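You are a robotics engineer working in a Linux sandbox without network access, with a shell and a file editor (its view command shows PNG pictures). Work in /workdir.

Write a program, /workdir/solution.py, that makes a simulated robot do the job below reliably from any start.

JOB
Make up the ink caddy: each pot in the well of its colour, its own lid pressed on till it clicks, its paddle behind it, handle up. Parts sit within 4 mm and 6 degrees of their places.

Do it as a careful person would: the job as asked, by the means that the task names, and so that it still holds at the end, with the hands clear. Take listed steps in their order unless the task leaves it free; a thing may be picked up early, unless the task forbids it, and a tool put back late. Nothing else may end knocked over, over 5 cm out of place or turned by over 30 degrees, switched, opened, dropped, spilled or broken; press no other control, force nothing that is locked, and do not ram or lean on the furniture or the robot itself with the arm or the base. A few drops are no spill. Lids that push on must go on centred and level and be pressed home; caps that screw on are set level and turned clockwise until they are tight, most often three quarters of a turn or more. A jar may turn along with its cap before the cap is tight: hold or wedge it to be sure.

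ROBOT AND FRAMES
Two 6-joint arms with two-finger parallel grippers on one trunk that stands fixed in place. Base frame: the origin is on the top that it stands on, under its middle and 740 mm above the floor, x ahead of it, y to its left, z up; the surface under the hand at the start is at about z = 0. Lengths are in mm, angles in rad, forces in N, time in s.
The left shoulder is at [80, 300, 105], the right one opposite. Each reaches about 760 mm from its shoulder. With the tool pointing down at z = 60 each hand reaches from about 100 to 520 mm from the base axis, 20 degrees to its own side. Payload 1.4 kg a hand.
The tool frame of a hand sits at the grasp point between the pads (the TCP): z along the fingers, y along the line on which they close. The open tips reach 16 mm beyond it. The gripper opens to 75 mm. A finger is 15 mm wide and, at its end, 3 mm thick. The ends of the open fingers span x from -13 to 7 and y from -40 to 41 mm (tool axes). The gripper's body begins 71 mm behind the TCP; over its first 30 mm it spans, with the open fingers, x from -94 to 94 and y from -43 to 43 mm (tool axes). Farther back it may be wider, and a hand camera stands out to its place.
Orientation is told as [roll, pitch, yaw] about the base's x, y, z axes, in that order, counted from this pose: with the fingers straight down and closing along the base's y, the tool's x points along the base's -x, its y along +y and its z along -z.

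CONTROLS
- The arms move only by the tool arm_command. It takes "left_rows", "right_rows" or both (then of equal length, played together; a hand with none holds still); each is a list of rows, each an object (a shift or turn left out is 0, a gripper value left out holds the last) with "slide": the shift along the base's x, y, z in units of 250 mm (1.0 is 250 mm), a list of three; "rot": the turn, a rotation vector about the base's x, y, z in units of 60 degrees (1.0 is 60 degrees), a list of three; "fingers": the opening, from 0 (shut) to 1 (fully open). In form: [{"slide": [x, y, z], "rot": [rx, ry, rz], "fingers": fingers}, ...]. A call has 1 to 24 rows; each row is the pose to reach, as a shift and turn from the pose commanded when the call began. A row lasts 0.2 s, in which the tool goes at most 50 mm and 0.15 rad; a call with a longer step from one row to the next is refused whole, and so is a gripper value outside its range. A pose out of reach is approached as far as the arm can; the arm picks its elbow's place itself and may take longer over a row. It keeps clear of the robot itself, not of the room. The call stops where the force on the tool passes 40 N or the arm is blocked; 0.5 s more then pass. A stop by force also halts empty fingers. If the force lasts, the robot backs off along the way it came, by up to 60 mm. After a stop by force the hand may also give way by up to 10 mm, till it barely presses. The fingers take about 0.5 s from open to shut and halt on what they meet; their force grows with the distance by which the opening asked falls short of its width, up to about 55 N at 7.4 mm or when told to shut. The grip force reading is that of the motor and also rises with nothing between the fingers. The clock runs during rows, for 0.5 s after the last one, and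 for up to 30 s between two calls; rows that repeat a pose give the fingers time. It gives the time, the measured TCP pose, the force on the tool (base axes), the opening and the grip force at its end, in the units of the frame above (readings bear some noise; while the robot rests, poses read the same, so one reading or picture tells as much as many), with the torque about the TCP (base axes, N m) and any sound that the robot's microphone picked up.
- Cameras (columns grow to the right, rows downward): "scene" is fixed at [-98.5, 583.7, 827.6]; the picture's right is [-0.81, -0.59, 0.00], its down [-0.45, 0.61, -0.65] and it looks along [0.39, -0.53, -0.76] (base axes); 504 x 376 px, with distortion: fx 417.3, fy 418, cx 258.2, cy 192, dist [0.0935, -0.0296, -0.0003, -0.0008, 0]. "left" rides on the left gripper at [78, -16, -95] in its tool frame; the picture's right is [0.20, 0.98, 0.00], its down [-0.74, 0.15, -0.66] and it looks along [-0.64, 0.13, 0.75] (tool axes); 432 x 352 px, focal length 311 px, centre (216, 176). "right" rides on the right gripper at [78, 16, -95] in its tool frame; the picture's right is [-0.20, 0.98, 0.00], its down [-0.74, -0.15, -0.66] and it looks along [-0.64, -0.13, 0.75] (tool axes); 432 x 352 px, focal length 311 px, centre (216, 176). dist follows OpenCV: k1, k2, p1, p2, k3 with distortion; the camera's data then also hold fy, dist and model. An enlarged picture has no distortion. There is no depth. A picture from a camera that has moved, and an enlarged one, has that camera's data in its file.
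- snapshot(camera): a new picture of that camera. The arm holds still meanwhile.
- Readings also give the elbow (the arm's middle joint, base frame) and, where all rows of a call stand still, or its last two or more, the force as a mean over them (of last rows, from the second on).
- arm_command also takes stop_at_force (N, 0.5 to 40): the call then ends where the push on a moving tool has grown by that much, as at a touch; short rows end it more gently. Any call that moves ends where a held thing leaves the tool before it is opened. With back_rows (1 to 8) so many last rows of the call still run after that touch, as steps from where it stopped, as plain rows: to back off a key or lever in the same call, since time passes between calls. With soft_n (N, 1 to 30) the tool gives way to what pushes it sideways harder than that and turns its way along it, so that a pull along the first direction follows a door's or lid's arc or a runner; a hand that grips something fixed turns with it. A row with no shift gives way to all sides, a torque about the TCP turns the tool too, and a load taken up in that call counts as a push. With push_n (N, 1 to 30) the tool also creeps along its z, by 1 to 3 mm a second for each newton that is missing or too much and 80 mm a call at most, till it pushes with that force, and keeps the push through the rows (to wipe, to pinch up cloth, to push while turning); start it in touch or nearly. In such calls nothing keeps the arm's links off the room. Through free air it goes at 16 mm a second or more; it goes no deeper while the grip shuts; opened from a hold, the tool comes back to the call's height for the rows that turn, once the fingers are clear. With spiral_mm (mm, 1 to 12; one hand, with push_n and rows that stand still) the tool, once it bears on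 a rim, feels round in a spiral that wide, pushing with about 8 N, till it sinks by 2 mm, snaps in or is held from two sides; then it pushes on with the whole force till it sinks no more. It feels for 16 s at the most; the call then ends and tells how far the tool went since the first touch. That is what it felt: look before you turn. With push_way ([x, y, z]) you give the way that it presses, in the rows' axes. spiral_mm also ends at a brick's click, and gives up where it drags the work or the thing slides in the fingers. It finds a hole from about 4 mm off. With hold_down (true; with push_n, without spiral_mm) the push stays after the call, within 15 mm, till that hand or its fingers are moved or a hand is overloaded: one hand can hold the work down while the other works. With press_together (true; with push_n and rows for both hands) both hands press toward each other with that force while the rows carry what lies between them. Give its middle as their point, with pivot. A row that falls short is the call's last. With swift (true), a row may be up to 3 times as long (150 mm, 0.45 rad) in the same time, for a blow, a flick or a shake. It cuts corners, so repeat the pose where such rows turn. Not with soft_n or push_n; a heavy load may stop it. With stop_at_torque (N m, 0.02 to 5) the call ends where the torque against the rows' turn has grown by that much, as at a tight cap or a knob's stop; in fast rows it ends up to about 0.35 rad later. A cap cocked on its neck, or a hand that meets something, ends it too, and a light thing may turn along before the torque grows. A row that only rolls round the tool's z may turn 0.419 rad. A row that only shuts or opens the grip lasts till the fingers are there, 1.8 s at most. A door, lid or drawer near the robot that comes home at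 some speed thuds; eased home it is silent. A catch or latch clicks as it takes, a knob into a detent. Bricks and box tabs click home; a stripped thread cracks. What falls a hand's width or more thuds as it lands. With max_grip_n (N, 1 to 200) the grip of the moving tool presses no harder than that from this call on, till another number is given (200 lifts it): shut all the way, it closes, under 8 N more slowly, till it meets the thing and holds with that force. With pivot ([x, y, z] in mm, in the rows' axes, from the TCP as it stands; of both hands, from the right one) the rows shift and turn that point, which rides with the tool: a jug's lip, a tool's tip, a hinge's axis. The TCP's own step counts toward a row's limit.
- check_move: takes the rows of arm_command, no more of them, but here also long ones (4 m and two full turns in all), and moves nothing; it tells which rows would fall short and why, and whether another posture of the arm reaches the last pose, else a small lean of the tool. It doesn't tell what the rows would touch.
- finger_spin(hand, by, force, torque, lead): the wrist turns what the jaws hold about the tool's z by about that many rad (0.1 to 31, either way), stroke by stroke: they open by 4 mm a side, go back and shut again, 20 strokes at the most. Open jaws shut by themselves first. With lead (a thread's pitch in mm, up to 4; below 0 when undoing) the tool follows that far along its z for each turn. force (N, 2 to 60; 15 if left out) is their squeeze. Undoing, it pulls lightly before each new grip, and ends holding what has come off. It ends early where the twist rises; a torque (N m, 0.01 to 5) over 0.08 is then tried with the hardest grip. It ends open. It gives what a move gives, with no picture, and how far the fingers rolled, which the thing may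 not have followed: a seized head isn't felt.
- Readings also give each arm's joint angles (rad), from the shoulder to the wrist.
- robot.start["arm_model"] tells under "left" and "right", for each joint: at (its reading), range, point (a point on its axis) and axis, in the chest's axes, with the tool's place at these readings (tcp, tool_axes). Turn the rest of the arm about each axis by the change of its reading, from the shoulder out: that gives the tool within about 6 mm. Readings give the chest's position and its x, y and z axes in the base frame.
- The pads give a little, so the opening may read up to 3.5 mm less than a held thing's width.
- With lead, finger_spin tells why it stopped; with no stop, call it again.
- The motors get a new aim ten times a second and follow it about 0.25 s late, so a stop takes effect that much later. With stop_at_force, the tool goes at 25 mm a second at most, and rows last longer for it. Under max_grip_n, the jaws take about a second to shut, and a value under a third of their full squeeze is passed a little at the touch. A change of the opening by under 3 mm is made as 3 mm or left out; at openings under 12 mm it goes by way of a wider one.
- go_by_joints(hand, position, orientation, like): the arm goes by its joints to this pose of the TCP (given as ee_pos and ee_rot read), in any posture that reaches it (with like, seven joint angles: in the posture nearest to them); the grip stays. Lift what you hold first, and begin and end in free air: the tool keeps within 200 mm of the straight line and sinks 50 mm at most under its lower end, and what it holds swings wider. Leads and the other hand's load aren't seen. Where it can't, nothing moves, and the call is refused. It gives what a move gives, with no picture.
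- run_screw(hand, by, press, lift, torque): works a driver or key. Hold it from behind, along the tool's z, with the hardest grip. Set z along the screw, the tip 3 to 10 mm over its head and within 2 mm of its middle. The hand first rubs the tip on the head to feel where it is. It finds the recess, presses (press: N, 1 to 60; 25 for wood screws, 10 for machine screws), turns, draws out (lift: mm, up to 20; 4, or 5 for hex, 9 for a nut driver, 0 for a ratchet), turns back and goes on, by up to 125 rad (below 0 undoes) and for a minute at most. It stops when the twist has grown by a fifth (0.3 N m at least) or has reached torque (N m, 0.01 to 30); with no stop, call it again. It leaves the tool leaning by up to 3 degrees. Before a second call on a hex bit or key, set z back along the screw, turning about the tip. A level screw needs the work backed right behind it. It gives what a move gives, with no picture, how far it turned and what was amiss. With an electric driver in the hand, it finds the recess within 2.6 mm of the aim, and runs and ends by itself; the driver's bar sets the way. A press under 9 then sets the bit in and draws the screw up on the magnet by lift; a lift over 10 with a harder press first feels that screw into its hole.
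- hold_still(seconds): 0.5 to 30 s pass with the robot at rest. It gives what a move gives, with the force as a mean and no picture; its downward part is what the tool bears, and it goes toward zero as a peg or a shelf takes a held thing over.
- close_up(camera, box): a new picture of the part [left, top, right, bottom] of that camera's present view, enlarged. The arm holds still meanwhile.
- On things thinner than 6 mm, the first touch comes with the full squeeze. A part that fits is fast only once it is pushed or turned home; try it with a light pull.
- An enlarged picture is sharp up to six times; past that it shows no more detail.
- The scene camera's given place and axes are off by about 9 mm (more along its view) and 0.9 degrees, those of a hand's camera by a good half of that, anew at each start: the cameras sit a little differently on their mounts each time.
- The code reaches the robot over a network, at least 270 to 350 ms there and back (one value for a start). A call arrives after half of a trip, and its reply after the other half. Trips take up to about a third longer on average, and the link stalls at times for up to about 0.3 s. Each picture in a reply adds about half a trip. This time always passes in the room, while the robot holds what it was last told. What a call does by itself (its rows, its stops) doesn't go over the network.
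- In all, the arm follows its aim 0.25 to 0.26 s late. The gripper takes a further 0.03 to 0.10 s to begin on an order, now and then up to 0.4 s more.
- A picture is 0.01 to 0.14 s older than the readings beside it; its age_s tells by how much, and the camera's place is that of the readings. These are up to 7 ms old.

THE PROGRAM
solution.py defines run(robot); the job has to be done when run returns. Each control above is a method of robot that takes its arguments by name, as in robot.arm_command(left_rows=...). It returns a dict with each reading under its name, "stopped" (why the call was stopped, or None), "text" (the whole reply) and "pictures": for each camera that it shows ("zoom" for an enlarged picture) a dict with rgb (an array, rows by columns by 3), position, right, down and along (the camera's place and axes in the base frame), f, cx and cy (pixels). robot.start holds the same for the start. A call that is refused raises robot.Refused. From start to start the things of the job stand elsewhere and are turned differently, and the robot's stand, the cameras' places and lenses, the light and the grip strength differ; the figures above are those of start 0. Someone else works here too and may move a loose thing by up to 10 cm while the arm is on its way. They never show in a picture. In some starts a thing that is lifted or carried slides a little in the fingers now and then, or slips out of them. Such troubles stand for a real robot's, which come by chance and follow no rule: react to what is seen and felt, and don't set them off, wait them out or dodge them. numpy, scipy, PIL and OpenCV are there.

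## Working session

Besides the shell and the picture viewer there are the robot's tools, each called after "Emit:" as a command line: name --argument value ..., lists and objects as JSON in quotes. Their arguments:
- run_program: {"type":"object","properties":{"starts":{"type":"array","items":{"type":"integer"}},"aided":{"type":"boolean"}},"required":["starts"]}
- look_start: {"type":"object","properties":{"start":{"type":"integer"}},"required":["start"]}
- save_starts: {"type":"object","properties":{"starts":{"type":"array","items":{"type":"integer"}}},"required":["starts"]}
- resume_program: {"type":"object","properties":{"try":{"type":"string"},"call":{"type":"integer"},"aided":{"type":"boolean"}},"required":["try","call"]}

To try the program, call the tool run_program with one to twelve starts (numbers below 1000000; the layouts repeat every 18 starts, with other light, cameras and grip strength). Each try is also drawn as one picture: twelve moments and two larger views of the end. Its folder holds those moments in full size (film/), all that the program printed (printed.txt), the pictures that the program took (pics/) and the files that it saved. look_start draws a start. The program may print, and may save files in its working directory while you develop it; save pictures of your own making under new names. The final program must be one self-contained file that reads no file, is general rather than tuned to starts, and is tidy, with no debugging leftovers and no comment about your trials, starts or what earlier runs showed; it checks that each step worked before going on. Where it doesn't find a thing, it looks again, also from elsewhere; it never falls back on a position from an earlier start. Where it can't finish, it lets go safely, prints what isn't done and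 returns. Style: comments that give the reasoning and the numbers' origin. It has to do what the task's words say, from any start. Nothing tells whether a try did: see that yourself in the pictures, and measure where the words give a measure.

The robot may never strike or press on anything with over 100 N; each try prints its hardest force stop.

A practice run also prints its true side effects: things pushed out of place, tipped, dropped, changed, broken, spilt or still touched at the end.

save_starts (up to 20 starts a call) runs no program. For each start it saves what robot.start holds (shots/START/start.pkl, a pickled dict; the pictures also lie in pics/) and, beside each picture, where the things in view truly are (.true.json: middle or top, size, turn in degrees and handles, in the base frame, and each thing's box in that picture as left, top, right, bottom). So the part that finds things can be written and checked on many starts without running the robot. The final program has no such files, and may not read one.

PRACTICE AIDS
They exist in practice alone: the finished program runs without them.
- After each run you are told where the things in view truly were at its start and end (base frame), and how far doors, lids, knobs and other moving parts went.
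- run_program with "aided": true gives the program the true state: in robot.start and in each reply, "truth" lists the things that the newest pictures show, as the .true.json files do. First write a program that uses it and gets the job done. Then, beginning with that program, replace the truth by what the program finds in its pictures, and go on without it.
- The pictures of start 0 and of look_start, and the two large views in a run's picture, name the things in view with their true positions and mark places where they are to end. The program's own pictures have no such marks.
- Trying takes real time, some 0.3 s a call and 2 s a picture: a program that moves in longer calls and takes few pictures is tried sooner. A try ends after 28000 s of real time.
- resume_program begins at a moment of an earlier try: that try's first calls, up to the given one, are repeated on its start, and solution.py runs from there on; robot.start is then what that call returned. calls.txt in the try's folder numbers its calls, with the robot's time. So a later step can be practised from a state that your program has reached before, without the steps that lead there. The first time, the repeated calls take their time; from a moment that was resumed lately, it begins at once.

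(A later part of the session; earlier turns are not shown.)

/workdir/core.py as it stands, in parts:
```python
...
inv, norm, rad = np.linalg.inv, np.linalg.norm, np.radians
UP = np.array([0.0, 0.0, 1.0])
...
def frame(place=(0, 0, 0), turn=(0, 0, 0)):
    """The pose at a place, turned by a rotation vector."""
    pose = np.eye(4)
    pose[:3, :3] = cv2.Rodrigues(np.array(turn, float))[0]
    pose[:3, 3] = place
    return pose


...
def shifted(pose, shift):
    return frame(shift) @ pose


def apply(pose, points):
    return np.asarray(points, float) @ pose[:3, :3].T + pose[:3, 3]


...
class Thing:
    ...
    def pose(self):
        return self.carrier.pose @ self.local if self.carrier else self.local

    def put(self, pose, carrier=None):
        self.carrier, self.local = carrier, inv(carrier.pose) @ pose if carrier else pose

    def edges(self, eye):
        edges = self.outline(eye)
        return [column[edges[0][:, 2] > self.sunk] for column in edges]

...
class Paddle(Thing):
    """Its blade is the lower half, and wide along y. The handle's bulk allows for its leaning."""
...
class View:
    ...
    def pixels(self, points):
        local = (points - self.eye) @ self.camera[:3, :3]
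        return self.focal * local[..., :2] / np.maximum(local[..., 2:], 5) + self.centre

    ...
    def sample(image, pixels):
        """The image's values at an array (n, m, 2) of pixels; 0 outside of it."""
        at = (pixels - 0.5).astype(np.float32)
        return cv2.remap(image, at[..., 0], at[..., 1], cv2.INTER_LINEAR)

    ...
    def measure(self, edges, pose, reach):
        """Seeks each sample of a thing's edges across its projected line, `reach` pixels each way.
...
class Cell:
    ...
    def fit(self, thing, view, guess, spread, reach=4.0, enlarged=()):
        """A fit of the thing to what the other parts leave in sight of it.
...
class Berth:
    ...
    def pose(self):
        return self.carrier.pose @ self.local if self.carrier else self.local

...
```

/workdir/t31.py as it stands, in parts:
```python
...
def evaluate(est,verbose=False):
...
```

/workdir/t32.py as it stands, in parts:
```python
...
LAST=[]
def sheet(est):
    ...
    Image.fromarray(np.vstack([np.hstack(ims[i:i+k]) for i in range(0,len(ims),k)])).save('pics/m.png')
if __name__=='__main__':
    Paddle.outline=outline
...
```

View /workdir/pics/m.png

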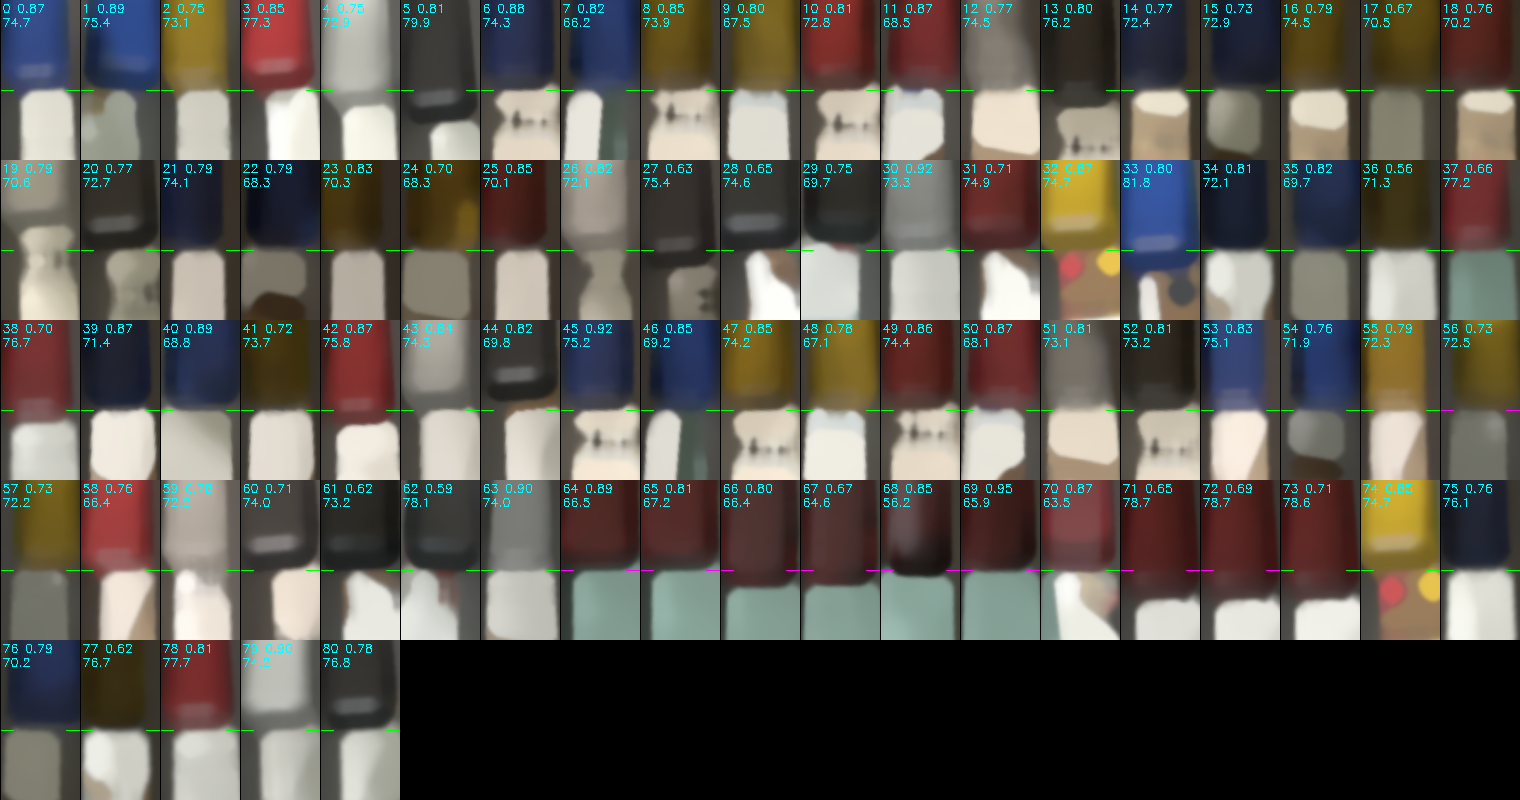

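```bash
cd /workdir && cat > t33.py <<'EOF'
from t32 import *
import t32,off
def strength(f,th,vs):
    tot=[]
    for view in vs:
        e=th.edges(apply(inv(f.pose),view.eye));px=view.pixels(apply(f.pose,e[0]));found,nm,seen,met=view.measure(e,f.pose,2)
        a=view.sample(view.rgb,(found+1.5*nm)[:,None])[:,0];b=view.sample(view.rgb,(found-1.5*nm)[:,None])[:,0]
        s=norm((a-b)/(a+b+.1),axis=1)*met*np.exp(-.5*(((found-px)*nm).sum(1)/1.0)**2);tot.append((e[0][:,2],np.minimum(s,CAPS)))
    z,s=map(np.concatenate,zip(*tot));return s.sum()/CAPS
CAPS=.4
def est(job,arm,v,z):
    th=arm.load;pivot=frame((th.tips+8)*UP)
    best=job.fit(th,v,th.pose,(4,.7,4,.012,.04,.005),3,[z]);enough=1.1*strength(best,th,(v,z))
    for drop,pitch in itertools.product((0,-4,4,8,12),(0,.08,-.08)):
        g=shifted(th.pose@pivot@frame(turn=(0,pitch,0))@inv(pivot),-drop*UP)
        f=job.fit(th,v,g,(5,.7,5,.012,.1,.005),4,[z]);s=strength(f,th,(v,z))
        if s>enough: best,enough=f,s
    th.put(best.pose,arm);LAST[:]=[best,v];return best
if __name__=='__main__':
    Paddle.outline=outline
    sheet(est) if sys.argv[1]=='s' else evaluate(est,True)
EOF
python3 t33.py s & python3 t33.py e; wait
```

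```text
8.1blu -2.0 -1.6 -1.6 | 8.1blu -0.0 0.2 | 8.1yel -2.9 -3.1 -3.2 | 8.1red -10.9 -11.2 -11.6 | 8.1whi -0.1 0.2 | 8.1bla -8.4 -8.8 -8.8 | 8.11blu -2.0 -4.1 -4.1 | 8.11blu 0.5 0.4 | 8.11yel -3.0 -3.0 -2.9 | 8.11yel 0.4 0.4 0.3 | 8.11red -6.5 -5.9 -5.2 | 8.11red -0.4 -0.0 0.1 0.0 0.0 | 8.11whi -4.4 -4.6 -4.5 -4.7 -4.7 | 8.11bla -1.1 -4.0 -4.0 | 8.13blu -5.9 -5.8 -5.8 | 8.13blu -1.3 -1.3 -1.3 | 8.13yel -4.0 -2.2 -2.0 | 8.13yel 0.2 -0.1 0.0 0.0 | 8.13red -3.1 -3.0 | 8.13whi 0.2 0.3 | 8.13bla -2.6 -2.8 -2.8 | 8.3blu -3.5 -3.6 | 8.3blu -0.7 -0.8 -0.8 | 8.3yel -2.0 -2.3 -2.2 -2.2 -2.1 | 8.3yel -0.2 -0.7 -0.8 -0.6 -0.6 -0.5 -0.7 -0.6 -0.4 -0.4 | 8.3red -3.5 -3.6 -3.7 | 8.3whi -1.9 -1.3 | 8.3bla -1.6 -3.8 -3.2 | 8.4bla -2.1 -2.5 -2.5 | 8.4bla -0.7 -0.7 | 8.4whi -1.5 -1.5 -1.4 | 8.4red -3.0 -6.5 -6.4 | 8.4yel -1.3 -1.3 -1.3 | 8.4blu -4.4 -4.9 -4.9 | 8.7blu -5.5 -5.6 -5.6 | 8.7blu -1.7 -1.7 | 8.7yel -3.5 -3.5 -3.1 -3.0 | 8.7red -4.7 -4.8 | 9.10blu -3.4 -3.5 | 9.10blu -1.5 -1.4 -1.4 | 9.10yel -3.8 -3.5 -3.4 | 9.10red -4.6 -3.1 | 9.10whi -1.2 -1.1 | 9.10bla -2.3 -1.7 -1.4 | 9.11blu -5.8 -6.0 -5.9 | 9.11blu -0.1 -0.0 | 9.11yel -2.9 -2.8 -2.9 | 9.11yel 0.6 0.8 0.8 | 9.11red -0.1 -0.1 -0.1 | 9.11whi -4.5 -4.6 -4.6 | 9.11bla -4.5 -4.0 -4.0 | 9.17blu -3.1 -3.2 -3.3 | 9.17blu -1.4 -1.0 -1.0 -1.0 | 9.17yel -2.3 -2.8 -2.8 -2.8 | 9.17yel -1.1 0.9 -0.8 -0.8 | 9.17red -3.0 -3.0 -3.0 | 9.17whi -1.4 -1.5 -1.4 -1.3 -1.4 | 9.17bla -2.9 -2.8 -2.8 -2.8 | 9.4bla -2.5 -2.6 | 9.4bla -0.2 -0.4 -0.5 | 9.4whi -3.4 -4.6 | 9.4red -2.2 -3.5 -3.6 | 9.4yel -1.9 -1.7 -1.7 | 9.7blu -5.9 -6.0 -6.1 | 9.7blu -2.3 -2.1 -2.1 | 9.7yel -5.5 -6.0 -5.9 | 9.7red -6.3 -4.8 -4.9 -4.9 -4.9 | 9.7whi -1.7 -1.3 -1.5 -1.5 -1.4 | 9.7bla -4.3 -4.5 -4.4
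69 mean -2.76 sd 2.27 >3: 10 step rms 0.61
```

View /workdir/pics/m.png

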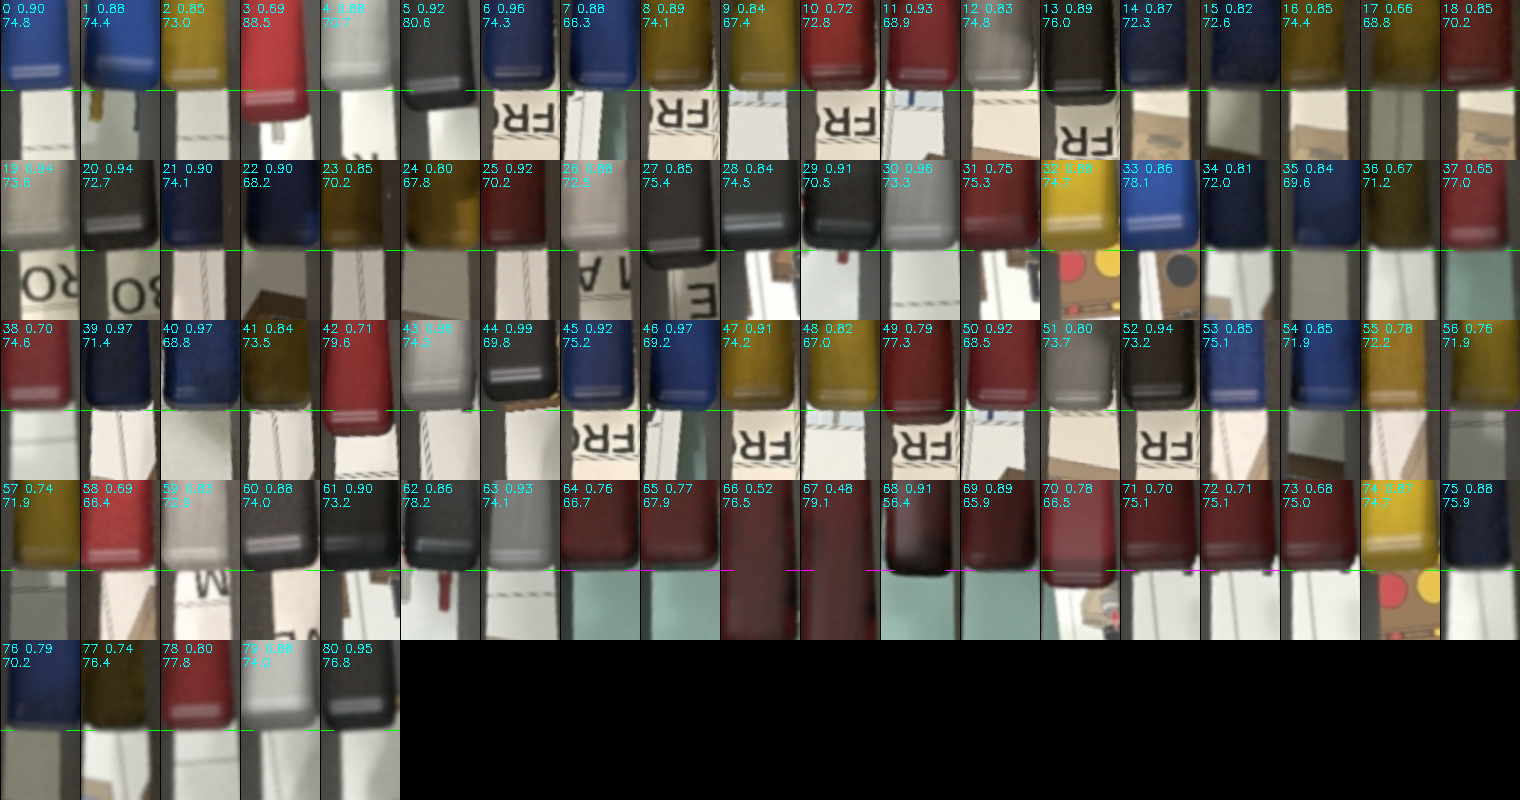

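```bash
cd /workdir && wc -l src/*.py && cat src/a_geom.py src/b_things.py
```

```text
   98 src/a_geom.py
  275 src/b_things.py
  149 src/c_view.py
  304 src/d_arm.py
  307 src/e_cell.py
  370 src/f_job.py
 1503 total
import collections
import copy
import itertools

import cv2
import numpy as np
from scipy.ndimage import gaussian_filter1d, maximum_filter
from scipy.optimize import least_squares
from scipy.spatial.transform import Rotation

inv, norm, rad = np.linalg.inv, np.linalg.norm, np.radians
UP = np.array([0.0, 0.0, 1.0])


class Trouble(Exception):
    """A step has not worked."""


class Slip(Trouble):
    """A load has left the fingers."""


# ---------------------------------------------------------------- poses (4 x 4 matrices, mm)

def frame(place=(0, 0, 0), turn=(0, 0, 0)):
    """The pose at a place, turned by a rotation vector."""
    pose = np.eye(4)
    pose[:3, :3] = cv2.Rodrigues(np.array(turn, float))[0]
    pose[:3, 3] = place
    return pose


def from_axes(place, axes):
    """The pose at a place whose x, y and z axes are the given (rounded) rows."""
    return frame(place, Rotation.from_matrix(np.array(axes, float).T).as_rotvec())


def upright(place, yaw=0.0):
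    return frame(place, (0, 0, yaw))


def tool_pose(place, heading, lean):
    """The tool pointing down, then leaning its tips toward a heading; its camera trails."""
    return upright(place, heading) @ frame(turn=(0, np.pi - lean, 0))


def shifted(pose, shift):
    return frame(shift) @ pose


def apply(pose, points):
    return np.asarray(points, float) @ pose[:3, :3].T + pose[:3, 3]


def turn_of(pose):
    return Rotation.from_matrix(pose[:3, :3]).as_rotvec()


def yaw_of(pose):
    """The turn about the vertical, told by the y axis, which stays level in tool and things."""
    return np.arctan2(-pose[0, 1], pose[1, 1])


def tilt_of(pose):
    return np.arccos(np.clip(pose[2, 2], -1, 1))


def lean_of(tool):
    return np.arctan2(tool[:3, 2] @ level(yaw_of(tool)), -tool[2, 2])


def bearing(vector):
    return np.arctan2(vector[1], vector[0])


def level(angle):
    """The level unit vectors at these bearings."""
    return np.stack([np.cos(angle), np.sin(angle), np.zeros_like(angle)], axis=-1)


def wrap(angle, period=2 * np.pi):
    return (angle + period / 2) % period - period / 2


def ramp(value, low, high):
    return np.clip((value - low) / (high - low), 0, 1)


def partway(start, goal, share):
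    shift, turn = goal[:3, 3] - start[:3, 3], turn_of(goal @ inv(start))
    return frame(start[:3, 3] + share * shift, share * turn) @ shifted(start, -start[:3, 3])


def between(start, goal, step):
    """Poses on the straight way after start up to goal, `step` mm or step / 300 rad apart."""
    length = max(norm(goal[:3, 3] - start[:3, 3]), 300 * norm(turn_of(goal @ inv(start))))
    count = int(length / step) + 1
    return [partway(start, goal, k / count) for k in range(1, count + 1)]


# ---------------------------------------------------------------- colours

COLOURS = ("blue", "yellow", "red", "white", "black")   # as the caddy's labels run
# How the paints look to the hand cameras, as red, green and blue from 0 to 1.
TINT = {"blue": (0.10, 0.22, 0.60), "yellow": (0.78, 0.58, 0.09), "red": (0.62, 0.12, 0.12),
        "white": (0.66, 0.65, 0.61), "black": (0.09, 0.09, 0.09), "wood": (0.45, 0.28, 0.14)}
# What is left of a colour where its brightness can't be relied on.
HUE = dict(zip(COLOURS, ("blue", "yellow", "red", "grey", "grey")))
ANY, DARKER = np.zeros(3), -np.ones(3) / np.sqrt(3)


def contrast(inner, outer):
    """The way in which the colour changes across an edge from one paint into another."""
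    inner, outer = np.array(TINT[inner]), np.array(TINT[outer])
    change = (inner - outer) / (inner + outer + 0.1)
    return change / (norm(change) + 1e-9)


def likeness(rgb, colour, usual):
    """How like a colour each pixel is, from 0 to 1; `usual` is the picture's middling brightness.

    Log ratios of the channels hardly change with shade. Wood has 0.35 to 0.7 of red over blue,
    white and black paint under 0.3; the ramps leave room for a camera's colour cast.
    """
    red, green, blue = np.log(rgb + 0.03).transpose(2, 0, 1)
    brightness = green - np.log(usual + 0.03)
    if colour == "blue":
        return ramp(blue - red, 0.15, 0.45) * ramp(blue - green, 0.1, 0.3)
    if colour == "red":
        return ramp(red - green, 0.4, 0.7) * ramp(green - blue, 0.5, 0.3)
    if colour == "yellow":
        return ramp(green - blue, 0.65, 0.9) * ramp(red - green, 0.55, 0.4)
    if colour == "black":
        return ramp(np.abs(red - blue), 0.65, 0.45) * ramp(brightness, -0.45, -0.7)
    if colour == "white":
        return ramp(np.abs(red - blue), 0.42, 0.3) * ramp(brightness, -0.5, -0.2)
    return ramp(np.abs(red - blue), 0.52, 0.38)   # any grey


# ---------------------------------------------------------------- edges
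# Edges are four arrays with a row for each sample: its point, the direction along the edge, the
# direction into the thing, and the contrast to expect on going in.

def join(parts):
    return [np.vstack(column) for column in zip(*parts)]


def line(start, end, inward, count, change=ANY):
    start, way = np.array(start, float), np.subtract(end, start)
    points = start + np.outer((np.arange(count) + 0.5) / count, way)
    return [points] + [np.tile(v, (count, 1)) for v in (way / norm(way), inward, change)]


def hoop(radius, centre, keep=None, change=ANY, inward=None):
    """A level circle; `keep` picks samples by their outward directions."""
    out = level(np.arange(48) * np.pi / 24)
    out = out[keep(out)] if keep else out
    return [centre + radius * out, np.cross(UP, out), -out if inward is None else 0 * out + inward,
            np.tile(change, (len(out), 1))]


def lathe(profile, eye):
    """The outline of a convex turned body whose profile, (radius, height), runs upward."""
    def faces_eye(out, low, high):
        return (high[1] - low[1]) * (out @ eye - low[0]) > (high[0] - low[0]) * (eye[2] - low[1])

    parts = []
    for below, corner, above in zip(profile, profile[1:], profile[2:]):
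        parts.append(hoop(corner[0], corner[1] * UP,
                          lambda out: faces_eye(out, below, corner) != faces_eye(out, corner, above)))
    for low, high in zip(profile, profile[1:]):
        if low[0] == high[0] < norm(eye[:2]):
            for out in level(bearing(eye) + np.arccos(low[0] / norm(eye[:2])) * np.array([-1, 1])):
                parts.append(line(low[0] * out + low[1] * UP, low[0] * out + high[1] * UP, -out,
                                  int((high[1] - low[1]) / 4)))
    return join(parts)


def block(half, low, high, rounding, eye):
    """The outline of an upright box with rounded edges."""
    middle, core = (low + high) / 2 * UP, np.array([*half, (high - low) / 2]) - rounding
    parts = []
    for axis, along in enumerate(np.eye(3)):
        for signs in itertools.product((-1, 1), repeat=2):
            corner = np.insert(signs, axis, 0) * core
            sight = eye - middle - corner
            if np.count_nonzero(sight * corner > 0) == 1:
                out = np.cross(along, sight)
                out *= np.sign(out @ corner) / norm(out)
                centre, reach = middle + corner + rounding * out, 0.9 * core[axis] * along
                parts.append(line(centre - reach, centre + reach, -out, int(3.2 * core[axis] ** 0.5)))
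    return join(parts)


def ring(radius, height, degrees=range(0, 360, 45)):
    return radius * level(rad(degrees)) + height * UP


# ---------------------------------------------------------------- the things of the job
# All sizes are in mm and were measured on enlarged pictures of the parts.

BOARD = 9.0     # the height of the boards on which the parts lie
POCKET = 29.0   # how deep a paddle stands in its holder on the board


class Thing:
    """A thing whose frame sits in the middle of its foot. It rides on its carrier, if it has one.

    `solids` are its bulk: upright boxes as (middle y, half x, half y, corner radius, low, high).
    `probes` are groups of points that should show a colour (True) or not; x points at the camera.
    `floor` is the height at which it stands, `sunk` how much of it a well, holder or slot hides.
    The fingers take it across its `width` with their `tips` so high over its foot. `proof` is how
    well edges and colours must fit to tell it from all else: the plainer its shape, the better.
    `slant` is the tilt (rad) with which it still goes into its place.
    """

    turns = False   # whether its turn about its axis can be seen
    height = 0.0

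    def __init__(self, colour):
        self.colour, self.carrier, self.local, self.floor, self.sunk = colour, None, None, BOARD, -1.0

    def __str__(self):
        return f"{self.colour} {type(self).__name__.lower()}"

    @property
    def pose(self):
        return self.carrier.pose @ self.local if self.carrier else self.local

    def put(self, pose, carrier=None):
        self.carrier, self.local = carrier, inv(carrier.pose) @ pose if carrier else pose

    def edges(self, eye):
        edges = self.outline(eye)
        return [column[edges[0][:, 2] > self.sunk] for column in edges]

    def bodies(self, swell=0.0, storeys=2):
        """Points round each solid, in the thing's frame."""
        out = level(np.arange(0.5, 16) * np.pi / 8)
        return [np.vstack([np.sign(out) * (x - corner, y - corner, 0) + (corner + swell) * out
                           + (0, middle, z) for z in np.linspace(low - swell, high + swell, storeys)])
                for middle, x, y, corner, low, high in self.solids]

    def distance(self, points):
        """How far each point is from the thing; below 0 inside of it."""
        local, least = apply(inv(self.pose), points), np.inf
        for middle, x, y, corner, low, high in self.solids:
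            out = np.abs(local - (0, middle, (low + high) / 2)) - (x, y, (high - low) / 2)
            out = np.c_[norm(np.maximum(out[:, :2] + corner, 0), axis=1) - corner, out[:, 2]]
            least = np.minimum(least, norm(np.maximum(out, 0), axis=1) + np.minimum(out.max(1), 0))
        return least


class Pot(Thing):
    solids = ((0, 22.5, 22.5, 22.5, 0, 40), (0, 20.5, 20.5, 20.5, 40, 52))
    width, height, tips, proof, slant = 45.0, 52.0, 25.0, 0.35, 0.03

    def outline(self, eye):
        def near(out):
            return out @ eye > 22.5 + 0.25 * norm(eye[:2])

        body = lathe(((20.7, 0), (22.5, 1.8), (22.5, 39)), eye)
        neck = lathe(((20.5, 41), (20.5, 50.2), (18.7, 52), (0, 52)), eye)
        ink = contrast(self.colour, "white")
        parts = [body, neck]
        # The ink lies a little under the rim, which hides its near edge, and from the side all of it.
        if eye[2] - 52 > 0.55 * norm(eye[:2]):
            parts += [hoop(17.6, 52 * UP, lambda out: out @ eye > 17, ink),
                      hoop(17.6, 50.7 * UP, lambda out: out @ eye <= 17, ink)]
        if self.colour != "white":
            parts += [hoop(22.5, 21 * UP, near, ink, UP), hoop(22.5, 38.4 * UP, near, ink, -UP)]
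        return join(parts)

    def probes(self):
        front, flanks = (-45, -15, 15, 45), (-95, 95)
        around = np.vstack([ring(29, 12, flanks), ring(29, 34, flanks), ring(28, 52, (150, 210))])
        return [(ring(12, 51), self.colour, True),
                (np.vstack([ring(22.5, 15, front), ring(20.5, 47, front)]), "white", True),
                (around, self.colour, False)]


class Lid(Thing):
    solids = ((0, 25, 25, 25, 0, 14),)
    width, height, tips, proof, slant = 50.0, 14.0, 3.0, 0.6, 0.012

    def outline(self, eye):
        return lathe(((0, 0), (25, 0), (25, 12.6), (23.6, 14), (0, 14)), eye)

    def probes(self):
        return [(np.vstack([ring(8, 14), ring(20, 14)]), self.colour, True),
                (ring(31, 14, (90, 120, 150, 180, 210, 240, 270)), self.colour, False),
                (ring(31, 0, (-75, -45, -15, 15, 45, 75)), self.colour, False)]


class Paddle(Thing):
    """Its blade is the lower half, and wide along y. The handle's bulk allows for its leaning."""

    solids = ((0, 2, 10, 0.1, 0, 50), (0, 9, 6.8, 2.8, 50, 100))
    width, height, tips, proof, slant, turns = 13.6, 100.0, 56.0, 0.5, 0.04, True

    def outline(self, eye):
        paint = contrast(self.colour, "wood")
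        blade, handle = block((2, 10), 0, 50, 0, eye), block((5, 6.8), 51, 100, 2.8, eye)
        blade[3] = blade[3] + paint
        # Where blade and handle meet, only the ends of the blade's shoulder stand out.
        _, y, z = blade[0].T
        bare = np.where(z < 50, (z > self.sunk + 3) | (self.sunk < 0), np.abs(y) > 7.3)
        parts = [[column[bare] for column in blade], [column[handle[0][:, 2] > 54] for column in handle]]
        if self.sunk > 0:
            # The near lip of its holder or slot cuts across the blade.
            lip = np.array([3 * np.sign(eye[0]), 0, self.sunk + 0.1])
            parts.append(line(lip - (0, 8, 0), lip + (0, 8, 0), UP, 8, paint))
        return join(parts)

    def probes(self):
        return [(np.vstack([ring(2, z, (-60, 60)) for z in (38, 46, 58, 66)]), self.colour, True),
                (np.vstack([ring(2, z, (-60, 60)) for z in (74, 82, 90, 96)]), self.colour, True),
                (np.vstack([ring(16, z, (-90, 90)) for z in (45, 60, 75, 90)]), self.colour, False),
                (ring(8, 108, (140, 180, 220)), self.colour, False)]


class Caddy(Thing):
    """Its x runs along the wells from blue to black, its y from the labels to the slotted rail."""

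    solids = ((0, 165, 63, 0.1, 0, 34), (51, 165, 12, 0.1, 34, 50))
    turns = True
    PITCH, DECK, RAIL, WELL_Y, SLOT_Y, LABEL_Y = 64.0, 34.0, 50.0, -15.0, 49.0, -51.85
    WELL, SLOT = 20.0, 36.0   # their depths

    def __init__(self, parts):
        super().__init__(None)
        self.parts, self.floor = parts, 0.0

    def __str__(self):
        return "caddy"

    def station(self, colour):
        return self.PITCH * (COLOURS.index(colour) - 2)

    def cargo(self):
        """By colour, the pot or lid that is uppermost in a well, with its place on the caddy."""
        return {part.colour: (part, (inv(self.pose) @ part.pose)[:3, 3]) for part in self.parts
                if part.carrier is self and not part.turns or isinstance(part.carrier, Pot)}

    def outline(self, eye):
        x_way, y_way = np.eye(3)[:2]
        toward = np.sign(eye[1] - self.SLOT_Y)
        parts = [line((-165, -63, 34), (165, -63, 34), y_way, 30)]
        parts += [line((x, -63, 34), (x, 25, 34), -x * x_way / 165, 10) for x in (-165, 165)]
        parts += [line((-165, y, 50), (165, y, 50), y_way, 30) for y in (39, 63)]
        for colour in COLOURS:
            x, paint = self.station(colour), contrast(colour, "wood")
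            parts.append(hoop(23.25, (x, self.WELL_Y, self.DECK), change=DARKER))
            for side in (-1, 1):
                y, end = self.LABEL_Y + 7.15 * side, x + 20.1 * side
                parts += [line((x - 18, y, 34.3), (x + 18, y, 34.3), -side * y_way, 10, paint),
                          line((end, -58, 34.3), (end, -46, 34.3), -side * x_way, 4, paint)]
                # A slot's mouth is chamfered: the dark begins at its top on the near side, and
                # at the chamfer's foot on the far side and at the ends.
                y, z = (3.75, 50) if side == toward else (3.0, 48.1)
                y, end = self.SLOT_Y + side * y, x + 11.1 * side
                parts += [line((x - 10, y, z), (x + 10, y, z), -side * y_way, 8, DARKER),
                          line((end, 48 - toward, 48.1), (end, 50 - toward, 48.1), -side * x_way, 3,
                               DARKER)]
        return join(parts)

    def probes(self):
        """Each well's colour shows on its label, or on the pot or lid, which may hide the label."""
        spots = np.array([(x, self.LABEL_Y + y, self.DECK) for x in (-13, 0, 13) for y in (-2, 2)])
        probes = {colour: (spots + (self.station(colour), 0, 0), HUE[colour], True) for colour in COLOURS}
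        for colour, (part, place) in self.cargo().items():
            probes[colour] = (part.probes()[0][0] + place, colour, True)
        return list(probes.values())
```

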